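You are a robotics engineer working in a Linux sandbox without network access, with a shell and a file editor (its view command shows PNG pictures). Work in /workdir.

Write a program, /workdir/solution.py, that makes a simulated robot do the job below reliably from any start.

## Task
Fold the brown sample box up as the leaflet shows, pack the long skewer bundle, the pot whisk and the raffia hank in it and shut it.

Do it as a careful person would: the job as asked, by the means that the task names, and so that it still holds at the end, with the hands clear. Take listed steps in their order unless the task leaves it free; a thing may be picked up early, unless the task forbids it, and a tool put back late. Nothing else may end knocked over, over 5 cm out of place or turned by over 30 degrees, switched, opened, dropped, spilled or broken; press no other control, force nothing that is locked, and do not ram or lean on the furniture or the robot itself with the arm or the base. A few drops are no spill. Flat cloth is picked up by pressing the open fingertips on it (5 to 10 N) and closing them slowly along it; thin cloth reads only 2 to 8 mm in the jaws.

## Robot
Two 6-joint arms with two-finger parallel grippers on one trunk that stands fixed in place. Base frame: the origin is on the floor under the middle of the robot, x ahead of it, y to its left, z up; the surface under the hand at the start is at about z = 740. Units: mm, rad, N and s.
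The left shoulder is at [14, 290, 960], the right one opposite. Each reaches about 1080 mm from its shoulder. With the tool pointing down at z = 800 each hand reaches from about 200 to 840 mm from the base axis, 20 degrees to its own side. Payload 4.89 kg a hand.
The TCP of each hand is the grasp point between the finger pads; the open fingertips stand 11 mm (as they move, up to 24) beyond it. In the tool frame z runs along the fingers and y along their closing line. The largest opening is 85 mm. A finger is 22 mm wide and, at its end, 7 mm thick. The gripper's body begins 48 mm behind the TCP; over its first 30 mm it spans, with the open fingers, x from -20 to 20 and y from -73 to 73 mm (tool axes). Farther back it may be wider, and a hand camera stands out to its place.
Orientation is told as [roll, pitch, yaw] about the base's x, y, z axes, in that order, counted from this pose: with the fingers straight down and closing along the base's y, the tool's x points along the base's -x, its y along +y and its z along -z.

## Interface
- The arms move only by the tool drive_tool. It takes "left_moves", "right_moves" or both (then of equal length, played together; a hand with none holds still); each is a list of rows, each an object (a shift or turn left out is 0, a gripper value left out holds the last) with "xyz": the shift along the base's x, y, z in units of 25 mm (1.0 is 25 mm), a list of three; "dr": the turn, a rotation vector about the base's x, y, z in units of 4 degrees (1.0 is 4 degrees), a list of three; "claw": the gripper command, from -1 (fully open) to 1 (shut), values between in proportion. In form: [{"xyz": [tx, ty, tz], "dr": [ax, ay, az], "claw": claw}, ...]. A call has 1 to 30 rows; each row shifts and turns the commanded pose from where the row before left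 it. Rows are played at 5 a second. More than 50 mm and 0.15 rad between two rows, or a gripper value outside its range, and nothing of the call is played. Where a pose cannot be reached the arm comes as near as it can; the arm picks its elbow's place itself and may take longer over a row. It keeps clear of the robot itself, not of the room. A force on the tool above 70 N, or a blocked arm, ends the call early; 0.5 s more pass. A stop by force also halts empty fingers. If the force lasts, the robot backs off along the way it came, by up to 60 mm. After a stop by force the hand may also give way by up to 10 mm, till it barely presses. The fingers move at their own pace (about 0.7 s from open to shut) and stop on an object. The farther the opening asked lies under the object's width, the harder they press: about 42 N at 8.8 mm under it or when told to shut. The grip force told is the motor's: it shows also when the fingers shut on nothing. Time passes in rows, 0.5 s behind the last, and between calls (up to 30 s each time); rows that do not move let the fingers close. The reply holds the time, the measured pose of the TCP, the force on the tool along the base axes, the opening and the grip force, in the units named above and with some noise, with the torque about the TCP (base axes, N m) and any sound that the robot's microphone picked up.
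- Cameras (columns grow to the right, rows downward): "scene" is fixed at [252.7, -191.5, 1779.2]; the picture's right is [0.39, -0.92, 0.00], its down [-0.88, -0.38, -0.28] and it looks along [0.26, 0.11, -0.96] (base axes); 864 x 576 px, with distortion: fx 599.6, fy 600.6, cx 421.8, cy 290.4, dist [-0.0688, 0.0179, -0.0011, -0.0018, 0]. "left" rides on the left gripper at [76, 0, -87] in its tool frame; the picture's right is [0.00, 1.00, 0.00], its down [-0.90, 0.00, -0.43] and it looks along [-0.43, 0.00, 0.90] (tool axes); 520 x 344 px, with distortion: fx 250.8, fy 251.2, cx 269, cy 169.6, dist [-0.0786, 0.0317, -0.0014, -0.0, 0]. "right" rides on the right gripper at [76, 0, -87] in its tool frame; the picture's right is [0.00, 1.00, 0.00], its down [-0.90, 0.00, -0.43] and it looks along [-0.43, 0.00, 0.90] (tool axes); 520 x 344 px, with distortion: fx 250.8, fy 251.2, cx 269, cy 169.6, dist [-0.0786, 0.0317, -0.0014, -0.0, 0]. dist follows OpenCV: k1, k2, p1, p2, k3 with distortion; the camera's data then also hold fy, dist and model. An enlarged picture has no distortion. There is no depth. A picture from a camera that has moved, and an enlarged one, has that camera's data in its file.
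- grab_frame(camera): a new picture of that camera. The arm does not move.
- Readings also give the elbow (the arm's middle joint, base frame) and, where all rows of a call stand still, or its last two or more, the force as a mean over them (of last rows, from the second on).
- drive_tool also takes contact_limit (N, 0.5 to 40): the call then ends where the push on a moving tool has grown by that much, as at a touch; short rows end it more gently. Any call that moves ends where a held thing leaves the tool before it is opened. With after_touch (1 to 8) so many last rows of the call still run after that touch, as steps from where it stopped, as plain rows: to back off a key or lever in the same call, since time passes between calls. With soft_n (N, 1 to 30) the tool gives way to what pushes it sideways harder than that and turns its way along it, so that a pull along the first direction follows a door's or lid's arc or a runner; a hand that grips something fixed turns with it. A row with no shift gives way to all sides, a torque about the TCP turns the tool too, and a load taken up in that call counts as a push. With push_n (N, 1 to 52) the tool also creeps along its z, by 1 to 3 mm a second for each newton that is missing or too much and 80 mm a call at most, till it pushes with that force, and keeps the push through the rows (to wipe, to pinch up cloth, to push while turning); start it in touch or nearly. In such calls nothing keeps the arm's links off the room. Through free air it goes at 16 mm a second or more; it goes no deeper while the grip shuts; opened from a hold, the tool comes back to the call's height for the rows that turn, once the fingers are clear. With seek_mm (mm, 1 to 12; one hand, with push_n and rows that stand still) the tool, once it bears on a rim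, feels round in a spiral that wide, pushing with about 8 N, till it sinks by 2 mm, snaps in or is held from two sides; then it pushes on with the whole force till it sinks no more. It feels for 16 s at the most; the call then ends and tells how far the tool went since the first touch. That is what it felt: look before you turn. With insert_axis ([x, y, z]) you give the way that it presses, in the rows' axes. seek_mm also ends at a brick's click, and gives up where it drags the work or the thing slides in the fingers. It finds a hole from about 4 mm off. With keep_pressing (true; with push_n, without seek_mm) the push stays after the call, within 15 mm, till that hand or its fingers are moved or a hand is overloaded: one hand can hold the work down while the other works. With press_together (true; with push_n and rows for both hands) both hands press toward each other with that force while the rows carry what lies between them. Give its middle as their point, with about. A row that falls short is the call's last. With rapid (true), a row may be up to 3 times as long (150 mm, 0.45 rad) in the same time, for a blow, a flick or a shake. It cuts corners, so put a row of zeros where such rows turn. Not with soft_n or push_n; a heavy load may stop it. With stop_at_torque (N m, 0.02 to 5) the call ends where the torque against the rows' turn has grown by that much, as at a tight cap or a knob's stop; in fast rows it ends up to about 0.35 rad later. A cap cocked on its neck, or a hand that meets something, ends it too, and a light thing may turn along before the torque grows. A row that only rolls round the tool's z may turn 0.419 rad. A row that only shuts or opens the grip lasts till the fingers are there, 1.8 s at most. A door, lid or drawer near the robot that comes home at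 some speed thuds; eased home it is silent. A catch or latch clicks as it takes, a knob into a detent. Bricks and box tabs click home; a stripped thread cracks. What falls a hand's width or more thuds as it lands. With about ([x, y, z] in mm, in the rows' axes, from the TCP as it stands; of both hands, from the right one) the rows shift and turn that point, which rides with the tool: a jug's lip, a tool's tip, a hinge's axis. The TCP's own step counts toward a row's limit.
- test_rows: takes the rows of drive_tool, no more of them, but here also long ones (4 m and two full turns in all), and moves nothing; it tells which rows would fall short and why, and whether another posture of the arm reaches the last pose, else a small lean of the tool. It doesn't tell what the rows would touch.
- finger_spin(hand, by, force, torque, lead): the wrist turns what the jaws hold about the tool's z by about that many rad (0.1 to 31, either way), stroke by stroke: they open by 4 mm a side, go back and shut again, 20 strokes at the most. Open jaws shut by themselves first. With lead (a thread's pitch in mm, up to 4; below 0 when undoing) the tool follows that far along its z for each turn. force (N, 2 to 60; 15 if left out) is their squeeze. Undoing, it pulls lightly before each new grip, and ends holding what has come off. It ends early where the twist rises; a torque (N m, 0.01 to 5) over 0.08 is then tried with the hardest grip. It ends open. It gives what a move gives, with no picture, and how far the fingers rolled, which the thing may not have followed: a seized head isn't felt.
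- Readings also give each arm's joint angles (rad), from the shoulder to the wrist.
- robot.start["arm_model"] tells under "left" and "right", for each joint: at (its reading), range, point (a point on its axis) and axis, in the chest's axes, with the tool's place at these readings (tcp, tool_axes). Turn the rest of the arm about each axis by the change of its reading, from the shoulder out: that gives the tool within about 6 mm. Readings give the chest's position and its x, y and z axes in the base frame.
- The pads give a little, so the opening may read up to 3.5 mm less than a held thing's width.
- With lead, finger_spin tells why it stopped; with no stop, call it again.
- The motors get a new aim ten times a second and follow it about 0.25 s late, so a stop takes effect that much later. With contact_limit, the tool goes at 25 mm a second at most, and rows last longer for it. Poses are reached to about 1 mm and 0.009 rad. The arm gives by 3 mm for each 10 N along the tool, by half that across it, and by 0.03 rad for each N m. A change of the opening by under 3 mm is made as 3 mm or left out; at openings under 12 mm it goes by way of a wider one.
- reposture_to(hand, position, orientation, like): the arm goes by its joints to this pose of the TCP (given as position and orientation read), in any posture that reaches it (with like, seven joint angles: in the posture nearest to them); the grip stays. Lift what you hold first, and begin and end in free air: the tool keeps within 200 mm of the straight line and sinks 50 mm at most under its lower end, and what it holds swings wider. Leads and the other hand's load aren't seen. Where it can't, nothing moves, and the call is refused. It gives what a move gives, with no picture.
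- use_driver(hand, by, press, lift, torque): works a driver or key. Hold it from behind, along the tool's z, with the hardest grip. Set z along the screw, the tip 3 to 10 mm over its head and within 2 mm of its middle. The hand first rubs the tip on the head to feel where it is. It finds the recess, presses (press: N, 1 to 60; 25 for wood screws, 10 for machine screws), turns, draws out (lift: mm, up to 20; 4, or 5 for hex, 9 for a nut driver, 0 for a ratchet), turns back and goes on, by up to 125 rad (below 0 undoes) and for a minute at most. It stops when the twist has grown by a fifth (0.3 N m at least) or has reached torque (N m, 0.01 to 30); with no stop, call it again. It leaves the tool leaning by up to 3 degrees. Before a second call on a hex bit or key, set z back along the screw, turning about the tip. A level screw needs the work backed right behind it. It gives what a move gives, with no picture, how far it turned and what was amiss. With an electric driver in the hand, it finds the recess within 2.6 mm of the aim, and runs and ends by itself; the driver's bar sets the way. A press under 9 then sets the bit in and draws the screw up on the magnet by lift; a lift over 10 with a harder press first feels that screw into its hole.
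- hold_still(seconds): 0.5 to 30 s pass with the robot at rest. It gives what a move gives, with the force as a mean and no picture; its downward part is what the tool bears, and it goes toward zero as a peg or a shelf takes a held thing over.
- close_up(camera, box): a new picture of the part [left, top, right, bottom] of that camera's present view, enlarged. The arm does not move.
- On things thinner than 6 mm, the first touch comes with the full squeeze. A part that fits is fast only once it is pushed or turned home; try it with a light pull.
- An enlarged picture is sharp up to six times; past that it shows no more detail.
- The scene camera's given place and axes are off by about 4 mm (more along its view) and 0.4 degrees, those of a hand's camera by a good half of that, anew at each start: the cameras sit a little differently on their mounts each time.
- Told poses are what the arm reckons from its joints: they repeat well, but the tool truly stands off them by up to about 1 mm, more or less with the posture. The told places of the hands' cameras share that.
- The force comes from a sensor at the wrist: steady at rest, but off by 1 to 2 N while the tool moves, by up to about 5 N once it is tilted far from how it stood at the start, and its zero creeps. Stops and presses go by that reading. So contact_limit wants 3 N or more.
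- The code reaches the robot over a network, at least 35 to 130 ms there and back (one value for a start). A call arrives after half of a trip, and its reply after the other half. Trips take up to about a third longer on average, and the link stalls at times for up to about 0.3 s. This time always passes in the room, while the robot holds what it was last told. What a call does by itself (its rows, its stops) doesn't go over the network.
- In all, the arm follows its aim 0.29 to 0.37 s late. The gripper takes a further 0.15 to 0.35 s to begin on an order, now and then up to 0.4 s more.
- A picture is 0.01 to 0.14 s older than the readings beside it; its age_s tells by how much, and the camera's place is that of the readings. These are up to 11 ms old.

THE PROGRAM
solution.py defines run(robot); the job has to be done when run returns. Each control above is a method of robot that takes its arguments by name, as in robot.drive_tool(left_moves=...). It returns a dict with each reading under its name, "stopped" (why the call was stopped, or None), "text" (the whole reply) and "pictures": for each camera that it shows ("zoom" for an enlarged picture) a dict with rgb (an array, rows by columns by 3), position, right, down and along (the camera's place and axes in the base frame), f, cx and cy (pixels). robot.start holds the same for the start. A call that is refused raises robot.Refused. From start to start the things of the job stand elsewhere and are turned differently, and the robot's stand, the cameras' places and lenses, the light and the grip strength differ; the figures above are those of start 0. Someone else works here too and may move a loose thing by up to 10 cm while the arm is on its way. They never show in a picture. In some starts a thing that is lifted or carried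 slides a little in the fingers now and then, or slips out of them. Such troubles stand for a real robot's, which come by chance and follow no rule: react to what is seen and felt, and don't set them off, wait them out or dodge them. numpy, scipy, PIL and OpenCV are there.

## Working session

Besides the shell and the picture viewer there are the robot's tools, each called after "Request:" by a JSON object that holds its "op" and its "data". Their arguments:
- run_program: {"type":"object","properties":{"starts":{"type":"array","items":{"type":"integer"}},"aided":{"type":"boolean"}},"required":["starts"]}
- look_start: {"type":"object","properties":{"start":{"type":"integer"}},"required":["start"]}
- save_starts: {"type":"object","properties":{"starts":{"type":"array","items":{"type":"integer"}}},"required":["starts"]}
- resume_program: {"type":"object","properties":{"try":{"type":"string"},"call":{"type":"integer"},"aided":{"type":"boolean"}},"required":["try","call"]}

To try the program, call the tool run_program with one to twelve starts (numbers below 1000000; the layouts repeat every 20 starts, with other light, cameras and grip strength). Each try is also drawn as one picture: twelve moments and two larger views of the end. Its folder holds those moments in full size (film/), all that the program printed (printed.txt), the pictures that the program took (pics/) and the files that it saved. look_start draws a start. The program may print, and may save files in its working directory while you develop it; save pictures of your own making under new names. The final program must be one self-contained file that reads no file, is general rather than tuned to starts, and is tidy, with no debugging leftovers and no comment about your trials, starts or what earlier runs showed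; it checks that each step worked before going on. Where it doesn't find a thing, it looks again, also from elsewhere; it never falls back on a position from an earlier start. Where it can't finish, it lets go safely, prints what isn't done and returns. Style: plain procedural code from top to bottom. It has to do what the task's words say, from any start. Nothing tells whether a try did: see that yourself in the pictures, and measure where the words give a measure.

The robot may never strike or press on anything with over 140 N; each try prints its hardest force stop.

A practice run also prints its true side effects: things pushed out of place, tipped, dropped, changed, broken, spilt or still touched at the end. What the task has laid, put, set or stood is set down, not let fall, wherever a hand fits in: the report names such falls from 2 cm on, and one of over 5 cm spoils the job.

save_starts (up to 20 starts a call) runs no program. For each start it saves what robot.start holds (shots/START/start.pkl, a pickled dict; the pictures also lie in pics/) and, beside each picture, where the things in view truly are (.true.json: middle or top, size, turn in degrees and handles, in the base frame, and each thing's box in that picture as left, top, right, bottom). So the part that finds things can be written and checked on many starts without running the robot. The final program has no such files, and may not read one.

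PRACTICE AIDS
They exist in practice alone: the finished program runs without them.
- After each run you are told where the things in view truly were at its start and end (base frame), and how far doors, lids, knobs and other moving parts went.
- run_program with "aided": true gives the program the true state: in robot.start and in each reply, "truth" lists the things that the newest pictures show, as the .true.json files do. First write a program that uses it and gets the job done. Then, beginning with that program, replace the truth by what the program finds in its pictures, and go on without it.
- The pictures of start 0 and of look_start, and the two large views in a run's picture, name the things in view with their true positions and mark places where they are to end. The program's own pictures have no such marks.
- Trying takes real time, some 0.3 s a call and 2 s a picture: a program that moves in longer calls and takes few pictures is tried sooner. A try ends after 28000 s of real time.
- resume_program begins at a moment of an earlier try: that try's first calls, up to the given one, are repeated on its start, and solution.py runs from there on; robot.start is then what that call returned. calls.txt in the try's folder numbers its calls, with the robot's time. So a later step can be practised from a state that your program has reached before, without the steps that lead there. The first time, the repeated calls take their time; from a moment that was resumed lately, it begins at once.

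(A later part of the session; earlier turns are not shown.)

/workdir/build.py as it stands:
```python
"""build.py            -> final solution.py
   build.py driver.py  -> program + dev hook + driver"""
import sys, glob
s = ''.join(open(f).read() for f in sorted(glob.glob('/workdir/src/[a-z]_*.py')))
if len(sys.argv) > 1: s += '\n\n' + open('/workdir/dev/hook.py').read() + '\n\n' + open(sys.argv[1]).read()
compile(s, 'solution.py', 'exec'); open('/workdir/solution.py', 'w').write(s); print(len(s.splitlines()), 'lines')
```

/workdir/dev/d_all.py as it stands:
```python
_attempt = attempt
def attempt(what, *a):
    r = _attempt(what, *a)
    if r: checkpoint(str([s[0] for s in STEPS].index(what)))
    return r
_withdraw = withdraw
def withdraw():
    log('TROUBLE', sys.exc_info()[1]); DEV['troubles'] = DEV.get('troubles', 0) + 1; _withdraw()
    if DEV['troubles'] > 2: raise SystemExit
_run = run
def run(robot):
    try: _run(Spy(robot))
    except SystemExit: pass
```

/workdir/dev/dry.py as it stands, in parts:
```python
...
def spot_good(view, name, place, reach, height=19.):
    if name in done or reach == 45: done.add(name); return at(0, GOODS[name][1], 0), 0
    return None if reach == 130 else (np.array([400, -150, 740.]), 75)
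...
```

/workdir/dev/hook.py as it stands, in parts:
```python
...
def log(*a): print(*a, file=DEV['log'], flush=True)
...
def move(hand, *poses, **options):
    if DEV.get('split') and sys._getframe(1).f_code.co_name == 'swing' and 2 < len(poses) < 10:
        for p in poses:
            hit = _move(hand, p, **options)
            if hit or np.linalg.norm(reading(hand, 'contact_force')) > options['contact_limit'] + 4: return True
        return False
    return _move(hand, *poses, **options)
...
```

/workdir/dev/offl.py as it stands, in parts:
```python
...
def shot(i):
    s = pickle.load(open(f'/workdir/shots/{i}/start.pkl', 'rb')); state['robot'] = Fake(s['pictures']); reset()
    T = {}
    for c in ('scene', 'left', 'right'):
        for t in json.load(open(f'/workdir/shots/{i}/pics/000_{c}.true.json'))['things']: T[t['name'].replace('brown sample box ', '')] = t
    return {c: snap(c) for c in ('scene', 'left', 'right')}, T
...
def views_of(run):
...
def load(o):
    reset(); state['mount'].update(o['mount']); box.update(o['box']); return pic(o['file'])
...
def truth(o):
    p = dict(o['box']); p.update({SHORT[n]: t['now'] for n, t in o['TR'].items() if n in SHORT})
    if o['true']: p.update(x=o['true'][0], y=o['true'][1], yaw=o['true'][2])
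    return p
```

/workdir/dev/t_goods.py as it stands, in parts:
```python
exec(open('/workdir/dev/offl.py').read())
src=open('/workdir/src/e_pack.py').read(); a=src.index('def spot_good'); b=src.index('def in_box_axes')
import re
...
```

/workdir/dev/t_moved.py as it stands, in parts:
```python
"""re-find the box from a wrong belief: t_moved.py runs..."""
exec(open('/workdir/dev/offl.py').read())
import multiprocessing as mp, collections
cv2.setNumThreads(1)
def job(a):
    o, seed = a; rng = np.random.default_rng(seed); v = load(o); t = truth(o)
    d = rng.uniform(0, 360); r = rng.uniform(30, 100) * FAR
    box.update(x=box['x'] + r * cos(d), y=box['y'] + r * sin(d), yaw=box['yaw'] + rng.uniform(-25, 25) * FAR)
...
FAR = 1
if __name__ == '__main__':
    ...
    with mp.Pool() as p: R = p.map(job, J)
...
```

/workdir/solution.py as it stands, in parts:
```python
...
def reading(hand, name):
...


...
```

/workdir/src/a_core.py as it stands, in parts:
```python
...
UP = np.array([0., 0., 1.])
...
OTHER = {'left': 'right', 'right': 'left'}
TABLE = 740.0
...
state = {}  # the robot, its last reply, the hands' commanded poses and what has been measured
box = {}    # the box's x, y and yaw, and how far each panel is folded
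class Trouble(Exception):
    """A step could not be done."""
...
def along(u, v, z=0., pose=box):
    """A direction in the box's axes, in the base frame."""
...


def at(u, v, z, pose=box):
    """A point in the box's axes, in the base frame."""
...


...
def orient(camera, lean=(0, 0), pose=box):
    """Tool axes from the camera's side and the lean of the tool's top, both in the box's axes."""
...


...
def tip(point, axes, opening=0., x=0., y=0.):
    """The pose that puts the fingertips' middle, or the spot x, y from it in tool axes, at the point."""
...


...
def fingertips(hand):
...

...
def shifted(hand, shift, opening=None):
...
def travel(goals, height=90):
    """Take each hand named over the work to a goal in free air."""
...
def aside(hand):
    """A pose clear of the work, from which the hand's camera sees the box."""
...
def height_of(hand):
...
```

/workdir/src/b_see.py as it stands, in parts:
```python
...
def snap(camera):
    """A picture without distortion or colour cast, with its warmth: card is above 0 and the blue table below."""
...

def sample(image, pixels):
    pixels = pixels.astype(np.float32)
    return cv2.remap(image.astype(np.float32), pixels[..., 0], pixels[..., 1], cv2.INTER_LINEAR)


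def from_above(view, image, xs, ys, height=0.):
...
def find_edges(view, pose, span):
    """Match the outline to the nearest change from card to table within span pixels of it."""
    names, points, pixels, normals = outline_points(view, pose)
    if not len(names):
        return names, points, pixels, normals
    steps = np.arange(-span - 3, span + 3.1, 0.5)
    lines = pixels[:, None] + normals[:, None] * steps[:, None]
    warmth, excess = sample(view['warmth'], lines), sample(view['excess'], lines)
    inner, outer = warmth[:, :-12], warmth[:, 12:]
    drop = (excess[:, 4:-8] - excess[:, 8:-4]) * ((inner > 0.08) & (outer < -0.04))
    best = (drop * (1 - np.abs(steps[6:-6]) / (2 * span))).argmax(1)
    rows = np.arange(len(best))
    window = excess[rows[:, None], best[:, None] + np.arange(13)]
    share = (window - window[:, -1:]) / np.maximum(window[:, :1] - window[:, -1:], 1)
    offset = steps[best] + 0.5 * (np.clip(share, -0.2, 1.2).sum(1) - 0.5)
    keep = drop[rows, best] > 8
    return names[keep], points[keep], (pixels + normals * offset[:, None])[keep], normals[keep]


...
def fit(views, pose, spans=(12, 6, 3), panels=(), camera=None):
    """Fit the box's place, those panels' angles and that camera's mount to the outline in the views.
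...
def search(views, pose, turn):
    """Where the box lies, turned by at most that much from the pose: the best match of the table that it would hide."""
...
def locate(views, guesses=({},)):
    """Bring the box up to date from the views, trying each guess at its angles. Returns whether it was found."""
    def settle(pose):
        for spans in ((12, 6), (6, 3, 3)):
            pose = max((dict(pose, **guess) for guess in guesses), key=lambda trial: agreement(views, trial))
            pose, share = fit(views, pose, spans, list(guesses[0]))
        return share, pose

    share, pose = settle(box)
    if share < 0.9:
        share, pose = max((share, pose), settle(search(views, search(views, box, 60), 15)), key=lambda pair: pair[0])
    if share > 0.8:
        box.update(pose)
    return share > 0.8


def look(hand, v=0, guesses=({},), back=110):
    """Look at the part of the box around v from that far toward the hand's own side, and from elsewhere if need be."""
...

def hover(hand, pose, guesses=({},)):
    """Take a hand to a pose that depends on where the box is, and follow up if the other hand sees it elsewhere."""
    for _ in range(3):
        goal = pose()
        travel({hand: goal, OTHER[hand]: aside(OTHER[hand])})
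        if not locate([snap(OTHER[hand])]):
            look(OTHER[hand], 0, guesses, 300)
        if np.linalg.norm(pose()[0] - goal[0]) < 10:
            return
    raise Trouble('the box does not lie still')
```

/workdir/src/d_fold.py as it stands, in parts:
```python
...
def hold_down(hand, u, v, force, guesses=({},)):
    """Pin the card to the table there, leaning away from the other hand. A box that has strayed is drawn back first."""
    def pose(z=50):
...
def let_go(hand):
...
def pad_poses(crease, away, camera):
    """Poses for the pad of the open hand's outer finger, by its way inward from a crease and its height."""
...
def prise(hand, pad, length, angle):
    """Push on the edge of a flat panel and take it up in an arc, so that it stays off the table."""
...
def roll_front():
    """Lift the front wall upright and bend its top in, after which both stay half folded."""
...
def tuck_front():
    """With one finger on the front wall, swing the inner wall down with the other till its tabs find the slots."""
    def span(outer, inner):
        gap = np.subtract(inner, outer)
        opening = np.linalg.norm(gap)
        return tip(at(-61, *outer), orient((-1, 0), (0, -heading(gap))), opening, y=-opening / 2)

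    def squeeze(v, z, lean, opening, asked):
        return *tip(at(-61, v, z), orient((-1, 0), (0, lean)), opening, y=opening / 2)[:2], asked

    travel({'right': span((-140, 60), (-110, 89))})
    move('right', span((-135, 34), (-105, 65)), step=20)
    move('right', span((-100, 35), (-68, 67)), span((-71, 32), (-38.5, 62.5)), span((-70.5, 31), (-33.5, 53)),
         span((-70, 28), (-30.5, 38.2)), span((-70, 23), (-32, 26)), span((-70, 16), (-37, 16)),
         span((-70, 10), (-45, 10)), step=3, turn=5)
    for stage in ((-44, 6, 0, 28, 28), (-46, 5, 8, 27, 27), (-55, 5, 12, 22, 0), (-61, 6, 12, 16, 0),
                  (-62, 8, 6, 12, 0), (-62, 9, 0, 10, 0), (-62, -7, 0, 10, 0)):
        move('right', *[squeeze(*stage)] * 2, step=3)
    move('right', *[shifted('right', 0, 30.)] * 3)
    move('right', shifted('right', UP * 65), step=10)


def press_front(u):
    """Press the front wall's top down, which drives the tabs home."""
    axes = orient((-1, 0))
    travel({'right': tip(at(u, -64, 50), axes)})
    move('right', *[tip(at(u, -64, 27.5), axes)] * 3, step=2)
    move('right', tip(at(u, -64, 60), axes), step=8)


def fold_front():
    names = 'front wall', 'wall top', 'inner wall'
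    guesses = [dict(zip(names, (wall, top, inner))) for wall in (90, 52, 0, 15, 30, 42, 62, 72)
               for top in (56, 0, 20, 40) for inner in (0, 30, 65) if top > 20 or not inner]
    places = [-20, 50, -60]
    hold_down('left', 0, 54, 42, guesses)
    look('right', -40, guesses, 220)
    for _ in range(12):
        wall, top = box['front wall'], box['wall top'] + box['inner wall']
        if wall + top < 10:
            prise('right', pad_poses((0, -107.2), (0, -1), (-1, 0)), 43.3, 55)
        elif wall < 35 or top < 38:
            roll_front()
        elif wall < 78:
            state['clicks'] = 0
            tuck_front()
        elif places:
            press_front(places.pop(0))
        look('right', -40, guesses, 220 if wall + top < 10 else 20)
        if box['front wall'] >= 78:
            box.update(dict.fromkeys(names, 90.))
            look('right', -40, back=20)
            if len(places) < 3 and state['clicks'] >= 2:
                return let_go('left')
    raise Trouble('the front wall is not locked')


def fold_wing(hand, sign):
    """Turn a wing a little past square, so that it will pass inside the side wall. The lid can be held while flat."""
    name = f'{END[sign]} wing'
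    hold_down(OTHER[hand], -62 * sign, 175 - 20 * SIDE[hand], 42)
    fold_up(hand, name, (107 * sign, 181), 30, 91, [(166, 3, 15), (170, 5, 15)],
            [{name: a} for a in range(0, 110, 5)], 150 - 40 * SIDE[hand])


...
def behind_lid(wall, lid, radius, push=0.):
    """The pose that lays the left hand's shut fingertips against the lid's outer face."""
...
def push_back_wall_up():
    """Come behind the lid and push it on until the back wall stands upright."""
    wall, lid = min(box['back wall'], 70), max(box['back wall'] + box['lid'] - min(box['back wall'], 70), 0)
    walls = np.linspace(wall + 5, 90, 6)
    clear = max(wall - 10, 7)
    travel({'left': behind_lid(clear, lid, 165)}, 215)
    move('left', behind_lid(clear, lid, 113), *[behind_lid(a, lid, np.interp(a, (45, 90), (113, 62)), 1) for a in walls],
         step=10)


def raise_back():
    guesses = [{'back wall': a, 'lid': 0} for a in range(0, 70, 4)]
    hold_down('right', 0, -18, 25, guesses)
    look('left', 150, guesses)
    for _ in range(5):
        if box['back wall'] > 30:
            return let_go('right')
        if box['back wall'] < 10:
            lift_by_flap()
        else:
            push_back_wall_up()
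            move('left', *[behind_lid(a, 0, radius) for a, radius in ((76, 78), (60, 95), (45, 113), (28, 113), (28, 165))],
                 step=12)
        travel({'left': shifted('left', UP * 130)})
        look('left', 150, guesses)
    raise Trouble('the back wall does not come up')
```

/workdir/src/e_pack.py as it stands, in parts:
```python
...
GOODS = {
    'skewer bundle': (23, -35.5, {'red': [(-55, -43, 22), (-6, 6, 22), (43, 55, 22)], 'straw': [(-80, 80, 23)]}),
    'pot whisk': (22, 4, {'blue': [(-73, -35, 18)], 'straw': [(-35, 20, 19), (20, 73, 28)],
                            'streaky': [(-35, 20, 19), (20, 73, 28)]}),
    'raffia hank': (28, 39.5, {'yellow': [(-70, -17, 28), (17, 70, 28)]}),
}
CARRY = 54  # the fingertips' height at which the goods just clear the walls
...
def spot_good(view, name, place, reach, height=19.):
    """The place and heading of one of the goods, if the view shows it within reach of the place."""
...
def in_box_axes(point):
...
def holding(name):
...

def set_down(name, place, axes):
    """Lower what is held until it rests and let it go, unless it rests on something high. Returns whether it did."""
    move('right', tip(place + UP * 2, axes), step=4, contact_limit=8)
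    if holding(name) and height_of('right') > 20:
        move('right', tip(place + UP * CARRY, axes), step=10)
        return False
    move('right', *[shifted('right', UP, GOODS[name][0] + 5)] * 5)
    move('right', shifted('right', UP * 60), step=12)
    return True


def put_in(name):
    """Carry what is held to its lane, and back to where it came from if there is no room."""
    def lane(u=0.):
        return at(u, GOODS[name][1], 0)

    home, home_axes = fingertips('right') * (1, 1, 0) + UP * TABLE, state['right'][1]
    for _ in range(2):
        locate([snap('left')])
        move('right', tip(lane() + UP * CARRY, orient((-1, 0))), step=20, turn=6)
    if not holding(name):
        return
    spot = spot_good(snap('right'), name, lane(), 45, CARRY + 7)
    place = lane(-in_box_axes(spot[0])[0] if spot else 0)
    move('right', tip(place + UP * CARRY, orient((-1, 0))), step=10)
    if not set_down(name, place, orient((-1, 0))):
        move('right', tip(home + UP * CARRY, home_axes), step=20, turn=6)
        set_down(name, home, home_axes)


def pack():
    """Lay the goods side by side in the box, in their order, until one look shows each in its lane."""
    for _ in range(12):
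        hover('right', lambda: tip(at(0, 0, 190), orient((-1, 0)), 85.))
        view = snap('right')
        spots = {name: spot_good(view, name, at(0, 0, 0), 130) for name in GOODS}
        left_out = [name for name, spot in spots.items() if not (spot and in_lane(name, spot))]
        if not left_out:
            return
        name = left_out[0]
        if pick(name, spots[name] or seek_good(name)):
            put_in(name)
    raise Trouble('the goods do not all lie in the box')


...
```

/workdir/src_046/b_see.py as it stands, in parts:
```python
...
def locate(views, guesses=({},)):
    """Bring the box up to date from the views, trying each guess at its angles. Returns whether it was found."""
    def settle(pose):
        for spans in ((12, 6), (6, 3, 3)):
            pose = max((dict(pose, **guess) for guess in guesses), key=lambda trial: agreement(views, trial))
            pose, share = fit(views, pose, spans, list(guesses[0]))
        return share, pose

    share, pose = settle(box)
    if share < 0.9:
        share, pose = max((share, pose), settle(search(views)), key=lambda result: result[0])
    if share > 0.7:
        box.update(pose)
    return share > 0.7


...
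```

```bash
cd /workdir; cat > dev/t_share.py <<'EOF'
exec(open('/workdir/dev/offl.py').read())
import multiprocessing as mp, collections
cv2.setNumThreads(1)
def job(o):
    v = load(o); t = truth(o); w = o['where'].split(':')[0]
    p = dict(box) if w != 'look' else dict(t, x=box['x'], y=box['y'], yaw=box['yaw'])
    p, s = fit([v], p, (12, 6)); p, s = fit([v], p, (6, 3, 3))
    return w, round(float(s), 2), o['file'][14:26], o['n'], round(np.hypot(p['x'] - t['x'], p['y'] - t['y']))
if __name__ == '__main__':
    J = [o for run in sys.argv[1:] for o in views_of(run) if o['true'] and o['true'][4] == o['n'] and (o['where'].startswith(('hover', 'look')) or o['where'].startswith('put_in') and o['camera'] == 'left')]
    with mp.Pool() as p: R = p.map(job, J)
    for w in ('hover', 'look', 'put_in'): print(w, len([r for r in R if r[0] == w]), sorted([r[1:] for r in R if r[0] == w])[:8], 'maxerr', max(r[4] for r in R if r[0] == w))
EOF
time python3 dev/t_share.py 054_start123 054_start126 054_start131 054_start136 051_start124 051_start125 051_start127 051_start128 051_start132 051_start138 049_start101 049_start102 049_start103 049_start109
```

```text
hover 196 [(0.95, '049_start103', 91, 1), (0.96, '051_start127', 85, 1), (0.96, '051_start138', 73, 1), (0.96, '054_start131', 86, 1), (0.96, '054_start136', 62, 2), (0.97, '049_start103', 56, 2), (0.97, '049_start103', 112, 1), (0.97, '051_start125', 72, 0)] maxerr 3
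look 392 [(0.84, '051_start124', 119, 11), (0.85, '051_start128', 106, 9), (0.86, '049_start102', 101, 7), (0.86, '051_start125', 103, 10), (0.87, '051_start127', 117, 9), (0.87, '054_start126', 158, 1), (0.89, '049_start102', 132, 1), (0.89, '049_start102', 134, 1)] maxerr 11
put_in 84 [(0.77, '051_start127', 257, 3), (0.78, '049_start101', 240, 3), (0.78, '049_start103', 277, 2), (0.78, '051_start124', 257, 2), (0.78, '054_start123', 264, 2), (0.79, '049_start102', 241, 1), (0.79, '049_start109', 263, 3), (0.79, '051_start128', 246, 0)] maxerr 3
real	2m18.413s
user	4m21.053s
sys	0m5.410s
```

```bash
cd /workdir; python3 - <<'EOF'
p='src/b_see.py'; s=open(p).read()
s=s.replace("share > 0.8","share > 0.7")
i=s.index('def hover(')
s=s[:i]+'''def watch(hand, guesses=({},)):
    """Check on the box from where the hand is, and from elsewhere if it cannot be made out."""
    if not locate([snap(hand)]):
        look(hand, 0, guesses, 300)


def hover(hand, pose, guesses=({},)):
    """Take a hand to a pose that depends on where the box is, and follow up if the other hand sees it elsewhere."""
    for _ in range(3):
        goal = pose()
        travel({hand: goal, OTHER[hand]: aside(OTHER[hand])})
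        watch(OTHER[hand], guesses)
        if np.linalg.norm(pose()[0] - goal[0]) < 10:
            return
    raise Trouble('the box does not lie still')
'''
open(p,'w').write(s)
p='src/e_pack.py'; s=open(p).read()
i=s.index('def put_in('); j=s.index('def pack():')
s=s[:i]+'''def put_in(name):
    """Carry what is held to its lane, allowing for how it sits in the fingers. If there is no room, take it back."""
    def lane(u=0.):
        return at(u, GOODS[name][1], 0)

    home, home_axes = fingertips('right') * (1, 1, 0) + UP * TABLE, state['right'][1]
    for _ in range(2):
        watch('left')
        move('right', tip(lane() + UP * CARRY, orient((-1, 0))), step=20, turn=6)
    if not holding(name):
        return
    spot = spot_good(snap('right'), name, lane(), 21, CARRY + 15)
    for u in (-in_box_axes(spot[0])[0] if spot else 0, 0, -20, 20):
        move('right', tip(lane(u) + UP * CARRY, orient((-1, 0))), step=10)
        if set_down(name, lane(u), orient((-1, 0))):
            return
    move('right', shifted('right', UP * 35), tip(home + UP * (CARRY + 35), home_axes), step=20, turn=6)
    set_down(name, home, home_axes, 60)


'''+s[j:]
s=s.replace('''def set_down(name, place, axes):
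    """Lower what is held until it rests and let it go, unless it rests on something high. Returns whether it did."""''','''def set_down(name, place, axes, highest=20):
    """Lower what is held until it rests and let it go, unless it rests on something high. Returns whether it did."""''').replace("height_of('right') > 20:","height_of('right') > highest:")
open(p,'w').write(s)
EOF
cat > /tmp/inhand.py <<'EOF'
exec(open('/workdir/dev/offl.py').read())
for H in (15, 19):
  E={n:[] for n in GOODS}
  for run in '054_start123 054_start126 054_start131 054_start134 054_start136 054_start137 054_start139 054_start140 051_start124 051_start125 051_start127 051_start128'.split():
    k=0
    for o in views_of(run):
        if o['camera']=='right' and o['where'].startswith('put_in'):
            n=list(GOODS)[k]; k+=1; v=load(o); t=o['TR']['long skewer bundle' if 'skewer' in n else n]
            for du in (0,-18,18):
                s=spot_good(v,n,at(du,GOODS[n][1],0),21,CARRY+H)
                E[n].append(None if not s else int(round((s[0]-t['centre'])@along(1,0))))
  print(H); [print('  ',n,e) for n,e in E.items()]
EOF
python3 /tmp/inhand.py; python3 dev/t_moved.py 054_start123 054_start131 054_start136 051_start125 051_start138 051_start127 049_start101
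```

```text
15
   skewer bundle [2, 2, 2, 2, 2, 2, 2, 2, 2, 1, 1, 1, 1, 1, 1, 0, 0, 0, 1, 1, 1, 2, 2, 2, 3, 3, 3, 1, 1, 1, 1, 1, 1, 2, 2, 2]
   pot whisk [-6, -6, -6, 1, 1, 1, -2, -2, -2, 1, 1, 1, 2, 2, 2, 1, 1, 0, -2, -2, -2, -3, -3, -3, -3, -3, -3, 0, 0, 0, -3, -3, -4]
   raffia hank [-1, -1, -1, 1, 1, 1, 0, 0, 0, 1, 1, 1, -2, -2, -2, 1, 2, 1, 1, 1, 1, 0, 0, 0, 0, 0, 0, -1, -1, -1, 1, 1, 1]
19
   skewer bundle [-1, -1, -1, -1, -1, -1, -1, -1, -1, -1, -1, -1, -2, -2, -2, -3, -3, -3, -2, -2, -2, -1, -1, -1, 0, 0, 0, -2, -2, -2, -2, -2, -2, -1, -1, -1]
   pot whisk [-11, -11, -11, 0, 0, 0, -8, -8, -8, -1, -1, -1, 0, 0, 0, -1, -1, -2, -7, -7, -7, -8, -8, -8, -8, -8, -8, -1, -1, -1, None, None, None]
   raffia hank [-3, -4, -3, -2, -2, -2, -3, -3, -3, -2, -2, -2, -5, -5, -5, -2, -1, -2, -2, -2, -2, -3, -3, -3, -2, -2, -2, -4, -4, -4, -2, -2, -2]
Counter({'good': 140}) max time 1.8
[]
```

```bash
cd /workdir
awk '/checkpoint 3/{f=1} /checkpoint 4/{f=0} f' runs/054_start131/log.txt | awk '/tuck_front/{f=1} f' | sed -E 's/\|d [-0-9.,]+//; s/stopped in row.*/STOP/' | cut -c1-125; grep -c click runs/05[14]_*/log.txt | tr '\n' ' '; grep -h "click" runs/05[14]_*/log.txt | sed -E 's/^\[[0-9]+\] ([a-z_]+).*heard:(.*)/\1 \2/' | sort | uniq -c
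```

```text
[126] tuck_front:764 R(-62.1,-125.1,75.0) F(1,-2,0) w42.0  
[127] tuck_front:765 R(-62.2,-120.1,49.7) F(1,-2,0) w42.0  
[128] tuck_front:766 R(-61.1,-49.9,34.6) F(-0,-1,3) w41.7  FW=89 WT=88 IW=5
[129] tuck_front:766 R(-60.6,-56.8,13.9) F(0,1,7) w26.7/5N  WT=98 IW=45
[130] tuck_front:771 R(-60.6,-56.5,8.4) F(1,2,4) w29.7  NS=90 IW=48
[131] tuck_front:771 R(-60.6,-59.3,8.3) F(1,-0,3) w28.8  IW=54
[132] tuck_front:771 R(-60.7,-60.3,10.2) F(1,10,2) w29.1/18N  tilt1 WT=96 IW=59
[133] tuck_front:771 R(-60.8,-62.9,10.1) F(2,13,0) w27.9/17N  WT=93 IW=66
[134] tuck_front:771 R(-60.9,-64.6,10.5) F(1,7,0) w20.1/16N  WT=79 IW=87
[135] tuck_front:771 R(-60.9,-65.8,9.9) F(2,3,-1) w12.0/16N  WT=70 IW=105
[136] tuck_front:771 R(-60.4,-66.0,2.8) F(-2,-4,23) w10.8/15N  IW=108
[137] tuck_front:772 R(-60.1,-66.0,3.4) F(0,-0,0) w30.0  
[138] tuck_front:773 R(-61.2,-66.8,59.6) F(0,-0,-0) w30.0  
[139] look:428 R(-0.5,16.8,282.6) F(-0,-0,-0) w85.2  
  [140] LOCATE True 0.92 at 470.7,153.0,-1.1 err 0.1,-0.8,0.0 FW=90(90) WT=2(70) IW=0(107)
[141] look:428 R(-0.8,16.5,282.4) F(-0,-0,-0) w85.2  
  [142] LOCATE True 0.91 at 470.8,152.4,-1.1 err 0.2,-1.4,0.1 
[143] press_front:779 R(-20.9,-63.7,50.7) F(-0,-0,0) w0.0/17N  
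[144] press_front:780 R(-20.5,-63.5,41.9) F(-6,-7,34) w0.0/10N  
[145] press_front:781 R(-20.7,-63.9,60.8) F(-0,-0,-1) w0.0/17N  IW=106
[146] look:428 R(-1.1,15.9,282.0) F(-0,-1,-1) w85.2  
  [147] LOCATE True 0.93 at 470.9,153.0,-1.1 err 0.3,-0.8,0.0 FW=89(89) WT=2(70) IW=0(106)
[148] look:428 R(-1.0,15.3,282.4) F(-0,-1,-0) w85.2  
  [149] LOCATE True 0.91 at 470.9,152.4,-1.2 err 0.3,-1.4,-0.0 
[150] press_front:779 R(48.7,-64.1,50.5) F(0,-0,0) w0.0/16N  
[151] press_front:780 R(49.4,-63.5,42.1) F(-7,-6,33) w0.0/10N  
[152] press_front:781 R(48.9,-64.1,59.9) F(0,-0,-0) w0.0/15N  
[153] look:428 R(-0.8,15.1,282.4) F(-0,-1,-0) w85.2  
  [154] LOCATE True 0.92 at 470.8,153.0,-1.1 err 0.2,-0.8,0.0 FW=89(89) WT=2(71) IW=0(105)
[155] look:428 R(-0.9,15.5,282.3) F(-0,-1,-0) w85.2  
  [156] LOCATE True 0.93 at 471.0,152.3,-1.1 err 0.4,-1.5,0.0 
[157] press_front:779 R(-60.7,-64.5,50.0) F(-0,-0,0) w0.0/16N  IW=104
[158] press_front:780 R(-60.6,-64.0,42.3) F(-5,-8,35) w0.0/16N  
[159] press_front:781 R(-60.4,-64.2,59.4) F(-0,-1,-0) w0.0/16N  
[160] look:428 R(-1.0,15.9,281.5) F(-0,-1,-1) w85.2  
  [161] LOCATE True 0.92 at 471.0,153.1,-1.1 err 0.4,-0.9,0.1 FW=89(89) WT=2(71) IW=0(104)
[162] look:428 R(-1.3,16.3,281.9) F(-0,-1,-0) w85.2  
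  [163] LOCATE True 0.92 at 471.0,152.3,-1.1 err 0.4,-1.7,0.2 
[164] look:428 R(-0.7,16.1,281.5) F(-0,-0,-0) w85.2  
  [165] LOCATE True 0.92 at 470.7,153.2,-1.1 err 0.1,-0.8,0.2 FW=89(89) WT=2(71) IW=0(104)
[166] look:428 R(-0.9,15.8,281.8) F(-0,-1,-0) w85.2  
  [167] LOCATE True 0.91 at 470.7,152.4,-1.1 err 0.1,-1.6,0.1 
[168] look:428 R(-0.9,16.6,281.8) F(-0,-1,-0) w85.2  
  [169] LOCATE True 0.92 at 470.8,153.1,-1.1 err 0.2,-0.9,0.1 FW=89(89) WT=3(71) IW=0(103)
[170] look:428 R(-1.0,15.9,281.8) F(0,-0,-0) w85.2  
  [171] LOCATE True 0.92 at 470.7,152.3,-1.1 err 0.1,-1.7,0.1 
[172] look:428 R(-0.9,16.7,281.8) F(0,-1,0) w85.2  NFE=89 FFE=89 FW=52 WT=57 IW=63
  [173] LOCATE True 0.96 at 470.8,153.0,-1.1 err 0.2,-1.0,0.2 FW=54(52) WT=56(57) IW=65(63)
[174] tuck_front:764 R(-62.6,-125.0,74.1) F(1,-2,1) w41.7  
[175] tuck_front:765 R(-62.0,-120.1,48.8) F(1,-2,0) w41.7  
[176] tuck_front:766 R(-61.0,-51.0,33.2) F(-0,-4,1) w41.1  FW=86
[177] tuck_front:766 R(-60.9,-56.9,10.9) F(-0,-1,3) w25.5  FW=89 WT=74 IW=78
[178] tuck_front:771 R(-61.1,-57.7,5.4) F(-2,-0,-0) w26.7  FW=87 IW=82
[179] tuck_front:771 R(-60.5,-58.6,6.8) F(1,-0,-0) w27.9/4N  tilt1 FW=91 IW=84
[180] tuck_front:771 R(-61.0,-67.1,8.3) F(-0,-7,4) w14.4/19N  tilt1 WT=70 IW=110
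[181] tuck_front:771 R(-61.0,-67.0,8.2) F(-1,3,2) w14.4/19N  tilt1 
[182] tuck_front:771 R(-60.9,-65.0,9.3) F(-1,6,-0) w10.8/17N  tilt1 
[183] tuck_front:771 R(-60.8,-64.7,7.9) F(3,8,-4) w9.3/15N  tilt1 
[184] tuck_front:771 R(-60.4,-64.8,2.6) F(-3,-1,24) w9.3/16N  WT=80 IW=100 // heard: click, click
[185] tuck_front:772 R(-60.5,-64.8,3.4) F(0,-0,0) w29.7  IW=98
[186] tuck_front:773 R(-60.7,-66.5,58.4) F(-0,-1,-0) w29.7  
[187] look:428 R(0.0,16.7,281.9) F(-1,-0,-0) w85.2  
  [188] LOCATE True 0.91 at 470.9,153.3,-1.1 err 0.3,-0.9,0.0 FW=90(89) WT=2(80) IW=1(98)
[189] look:428 R(-0.1,16.3,282.0) F(-0,-1,0) w85.2  
  [190] LOCATE True 0.91 at 470.9,152.8,-1.2 err 0.3,-1.4,-0.0 
[191] let_go:626 L(-4.9,53.0,22.6) F(-0,-1,-0) w0.0/16N  
runs/051_start124/log.txt:1 runs/051_start125/log.txt:1 runs/051_start126/log.txt:1 runs/051_start127/log.txt:1 runs/051_start128/log.txt:1 runs/051_start130/log.txt:1 runs/051_start132/log.txt:1 runs/051_start138/log.txt:1 runs/054_start123/log.txt:1 runs/054_start126/log.txt:1 runs/054_start131/log.txt:1 runs/054_start133/log.txt:1 runs/054_start134/log.txt:1 runs/054_start135/log.txt:1 runs/054_start136/log.txt:1 runs/054_start137/log.txt:1 runs/054_start139/log.txt:1 runs/054_start140/log.txt:1       4 press_front  click, click
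     14 tuck_front  click, click
```

```bash
cd /workdir; python3 - <<'EOF'
import glob,re
for d in sorted(glob.glob('runs/049_*')+glob.glob('runs/051_*')+glob.glob('runs/054_*')):
    out=[];cur=[];ang={}
    for l in open(d+'/log.txt'):
        if l.startswith('['): ang.update(re.findall(r'\b(FW|WT|IW)=(-?\d+)',l))
        m=re.match(r'\[\d+\] (tuck_front|press_front):(\d+).* w([\d.]+)(?:/(\d+)N)?',l)
        if m and m[1]=='tuck_front' and m[4] and float(m[3])<30: cur.append(m[3]); g=m[4]; st=f"{ang.get('WT')}/{ang.get('IW')}"
        if 'click' in l: cur.append('CLICK' if 'tuck' in l else 'PCLICK')
        if 'LOCATE' in l and cur: out.append(' '.join(cur[-6:])+f" [{st}>{ang.get('FW')}]"); cur=[]
    if out: print(d[5:8],d[-3:],g+'N',' || '.join(out))
EOF
```

```text
049 101 39N 28.8 14.0 13.6 9.9 9.2 9.2 [73/108>90] || PCLICK [73/108>90]
049 102 40N 28.4 13.5 13.5 9.9 9.2 9.2 [70/112>91] || PCLICK [70/112>91]
049 103 27N 16.0 14.0 11.5 9.2 9.2 CLICK [80/101>91]
049 104 40N 28.5 14.1 13.7 11.1 9.2 9.2 [72/109>90] || PCLICK [72/109>90]
049 105 23N 28.8 16.8 11.2 9.2 9.2 CLICK [80/100>91]
049 109 35N 27.6 26.5 13.5 9.6 9.1 9.1 [75/106>91] || PCLICK [75/106>91]
049 118 42N 28.8 14.4 13.4 11.2 9.3 9.6 [73/107>89] || PCLICK [73/107>89]
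051 124 24N 29.1 15.4 11.2 9.3 9.3 CLICK [80/100>91]
051 125 16N 28.4 20.5 11.2 9.2 9.2 CLICK [81/100>91]
051 126 33N 27.7 18.2 14.1 10.3 9.1 9.1 [74/106>89] || PCLICK [74/106>89]
051 127 35N 14.4 14.0 11.2 9.2 9.6 CLICK [81/100>89]
051 128 33N 14.0 13.6 10.4 9.2 9.2 CLICK [80/100>89]
051 130 31N 13.6 14.8 14.8 12.1 9.2 9.2 [76/104>91] || PCLICK [76/104>89]
051 132 17N 27.7 29.2 28.4 20.5 15.5 15.5 [75/94>52] || 17.6 14.4 10.4 9.4 9.4 CLICK [81/100>91]
051 138 26N 18.5 14.0 11.2 9.1 9.1 CLICK [81/100>91]
054 123 28N 13.9 13.9 10.6 9.2 9.2 CLICK [81/100>90]
054 126 39N 27.0 14.1 11.0 9.1 9.1 CLICK [80/100>91]
054 131 16N 26.7 29.1 27.9 20.1 12.0 10.8 [70/108>89] || 14.4 14.4 10.8 9.3 9.3 CLICK [80/100>91]
054 133 33N 29.2 13.7 14.1 10.0 9.2 9.2 [75/105>90] || PCLICK [75/105>90]
054 134 33N 14.4 14.0 11.2 9.4 9.4 CLICK [80/100>91]
054 135 30N 14.8 14.0 11.3 9.4 9.4 CLICK [80/101>91]
054 136 29N 27.7 14.1 11.0 9.1 9.1 CLICK [80/100>89]
054 137 21N 25.7 13.9 10.8 9.3 9.3 CLICK [80/100>91]
054 139 25N 18.0 14.3 11.2 9.2 9.2 CLICK [80/100>91]
054 140 34N 29.7 20.6 13.6 10.1 9.1 9.1 [75/106>91] || PCLICK [75/106>89]
```

```bash
cd /workdir; python3 - <<'EOF'
p='src/d_fold.py'; s=open(p).read()
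old=s[s.index("    for stage in ((-44, 6, 0, 28, 28)"):s.index("    move('right', *[shifted('right', 0, 30.)] * 3)")]
new='''    for stage in ((-44, 6, 0, 28, 28), (-46, 5, 8, 27, 27), (-55, 5, 12, 22, 0), (-61, 6, 12, 16, 0),
                  (-62, 8, 6, 12, 0), (-62, 9, 0, 10, 0)):
        move('right', *[squeeze(*stage)] * 2, step=3)
    if reading('right', 'opening') > 10:  # the creases give way to a weak grip only slowly
        move('right', *[squeeze(-64, 9, 0, 10, 0)] * 25)
    move('right', *[squeeze(-62, -7, 0, 10, 0)] * 2, step=3)
'''
s=s.replace(old,new)
i=s.index('def press_front('); j=s.index('def fold_wing(')
s=s[:i]+'''def press_front():
    """Press the front wall's top down, which drives the tabs home."""
    axes = orient((-1, 0))
    travel({'right': tip(at(-20, -64, 50), axes)})
    move('right', *[tip(at(-20, -64, 27.5), axes)] * 3, step=2)
    move('right', tip(at(-20, -64, 60), axes), step=8)


def fold_front():
    """Raise the front wall and roll it over the ears. It is locked when both tabs have been heard to click."""
    names = 'front wall', 'wall top', 'inner wall'
    guesses = [dict(zip(names, (wall, top, inner))) for wall in (90, 52, 0, 15, 30, 42, 62, 72)
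               for top in (56, 0, 20, 40) for inner in (0, 30, 65) if top > 20 or not inner]
    hold_down('left', 0, 54, 42, guesses)
    look('right', -40, guesses, 220)
    pressed = False
    for _ in range(12):
        wall, top = box['front wall'], box['wall top'] + box['inner wall']
        pressed = wall >= 78 and not pressed
        if wall < 78:
            state['clicks'] = 0
        if pressed:
            press_front()
        elif wall + top < 10:
            prise('right', pad_poses((0, -107.2), (0, -1), (-1, 0)), 43.3, 55)
        elif wall < 35 or (wall < 78 and top < 38):
            roll_front()
        else:
            tuck_front()
        look('right', -40, guesses, 220 if wall + top < 10 else 20)
        if box['front wall'] >= 78:
            box.update(dict.fromkeys(names, 90.))
            look('right', -40, back=20)
            if pressed and state['clicks'] >= 2:
                return let_go('left')
    raise Trouble('the front wall is not locked')


'''+s[j:]
open(p,'w').write(s)
EOF
python3 dev/dry.py | tail -3; python3 build.py; awk 'length>120{print FILENAME":"FNR": "length}' src/*.py; python3 -m pyflakes solution.py 2>&1 | head; grep -n "back=20\|guesses, 220" src/d_fold.py
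```

```text
1154 lines
src/d_fold.py:279: 121
src/d_fold.py:294: 124
python3.13: No module named pyflakes
204:    look('right', -40, guesses, 220)
219:        look('right', -40, guesses, 220 if wall + top < 10 else 20)
222:            look('right', -40, back=20)Traceback (most recent call last):
  File "/workdir/dev/dry.py", line 49, in <module>
    step(*a)
    ~~~~^^^^
  File "/workdir/src/e_pack.py", line 153, in pack
    raise Trouble('the goods do not all lie in the box')
Trouble: the goods do not all lie in the box
```

```bash
cd /workdir; python3 - <<'EOF'
p='src/d_fold.py'; s=open(p).read()
s=s.replace("elif wall < 35 or (wall < 78 and top < 38):","elif wall < 35 or top < 38:")
s=s.replace("[(166, 3, 15), (170, 5, 15)]","[(164, 3, 15), (168, 5, 15)]")
s=s.replace('''    move('left', behind_lid(clear, lid, 113), *[behind_lid(a, lid, np.interp(a, (45, 90), (113, 62)), 1) for a in walls],
         step=10)''','''    move('left', behind_lid(clear, lid, 113),
         *[behind_lid(a, lid, np.interp(a, (45, 90), (113, 62)), 1) for a in walls], step=10)''')
s=s.replace('''            move('left', *[behind_lid(a, 0, radius) for a, radius in ((76, 78), (60, 95), (45, 113), (28, 113), (28, 165))],
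                 step=12)''','''            way_back = (76, 78), (60, 95), (45, 113), (28, 113), (28, 165)
            move('left', *[behind_lid(a, 0, radius) for a, radius in way_back], step=12)''')
s=s.replace('''    wall, lid = min(box['back wall'], 70), max(box['back wall'] + box['lid'] - min(box['back wall'], 70), 0)
''','''    wall = min(box['back wall'], 70)
    lid = max(box['back wall'] + box['lid'] - wall, 0)
''')
open(p,'w').write(s)
p='src/b_see.py'; s=open(p).read()
s=s.replace('''def sample(image, pixels):
    pixels = pixels.astype(np.float32)
''','''def sample(image, pixels):
    if not pixels.size:
        return np.zeros(pixels.shape[:-1])
    pixels = pixels.astype(np.float32)
''')
s=s.replace('''    if not len(names):
        return names, points, pixels, normals
''','')
open(p,'w').write(s)
p='src/e_pack.py'; s=open(p).read()
s=s.replace('''                            'streaky': [''','''                          'streaky': [''')
open(p,'w').write(s)
EOF
sed -i 's/reach == 45/reach == 21/' dev/dry.py; python3 dev/dry.py | tail -3; python3 build.py; awk 'length>120{print FILENAME":"FNR": "length}' src/*.py
cat > /tmp/edge.py <<'EOF'
exec(open('/workdir/dev/offl.py').read())
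o=[o for o in views_of('054_start123') if o['where'].startswith('hover')][3]; v=load(o)
print(fit([v],dict(box,x=2000.,y=-3000.))[1]); box.update(x=box['x']+900); print(locate([v]), round(box['x']), round(o['true'][0]))
v['card']*=0; v['warmth']=v['warmth']*0-0.2; v['excess']*=0; print(locate([v]))
for i in (1,4,15,19):
    V,T=shot(i); p=search([V['scene'],V['left'],V['right']],box,180); print(i,[round(p[k]) for k in ('x','y','yaw')],T['brown sample box']['centre'],T['brown sample box']['yaw'])
EOF
python3 /tmp/edge.py
```

```text
time 616 (reach limit 817)
1155 lines
0.0
True 520 520
False
1 [476, 2, -105] [476.0, -7.0, 741.0] -102.0
4 [396, 58, 159] [397.0, 58.0, 741.0] 159.0
15 [544, 210, 63] [547.0, 204.0, 741.0] 63.0
19 [544, 142, -165] [543.0, 142.0, 741.0] -166.0
```

```bash
cd /workdir && python3 build.py && wc -l solution.py && grep -n "truth\|open(\|pickle\|DEV\|checkpoint" solution.py | head
```

```text
1155 lines
1155 solution.py
```

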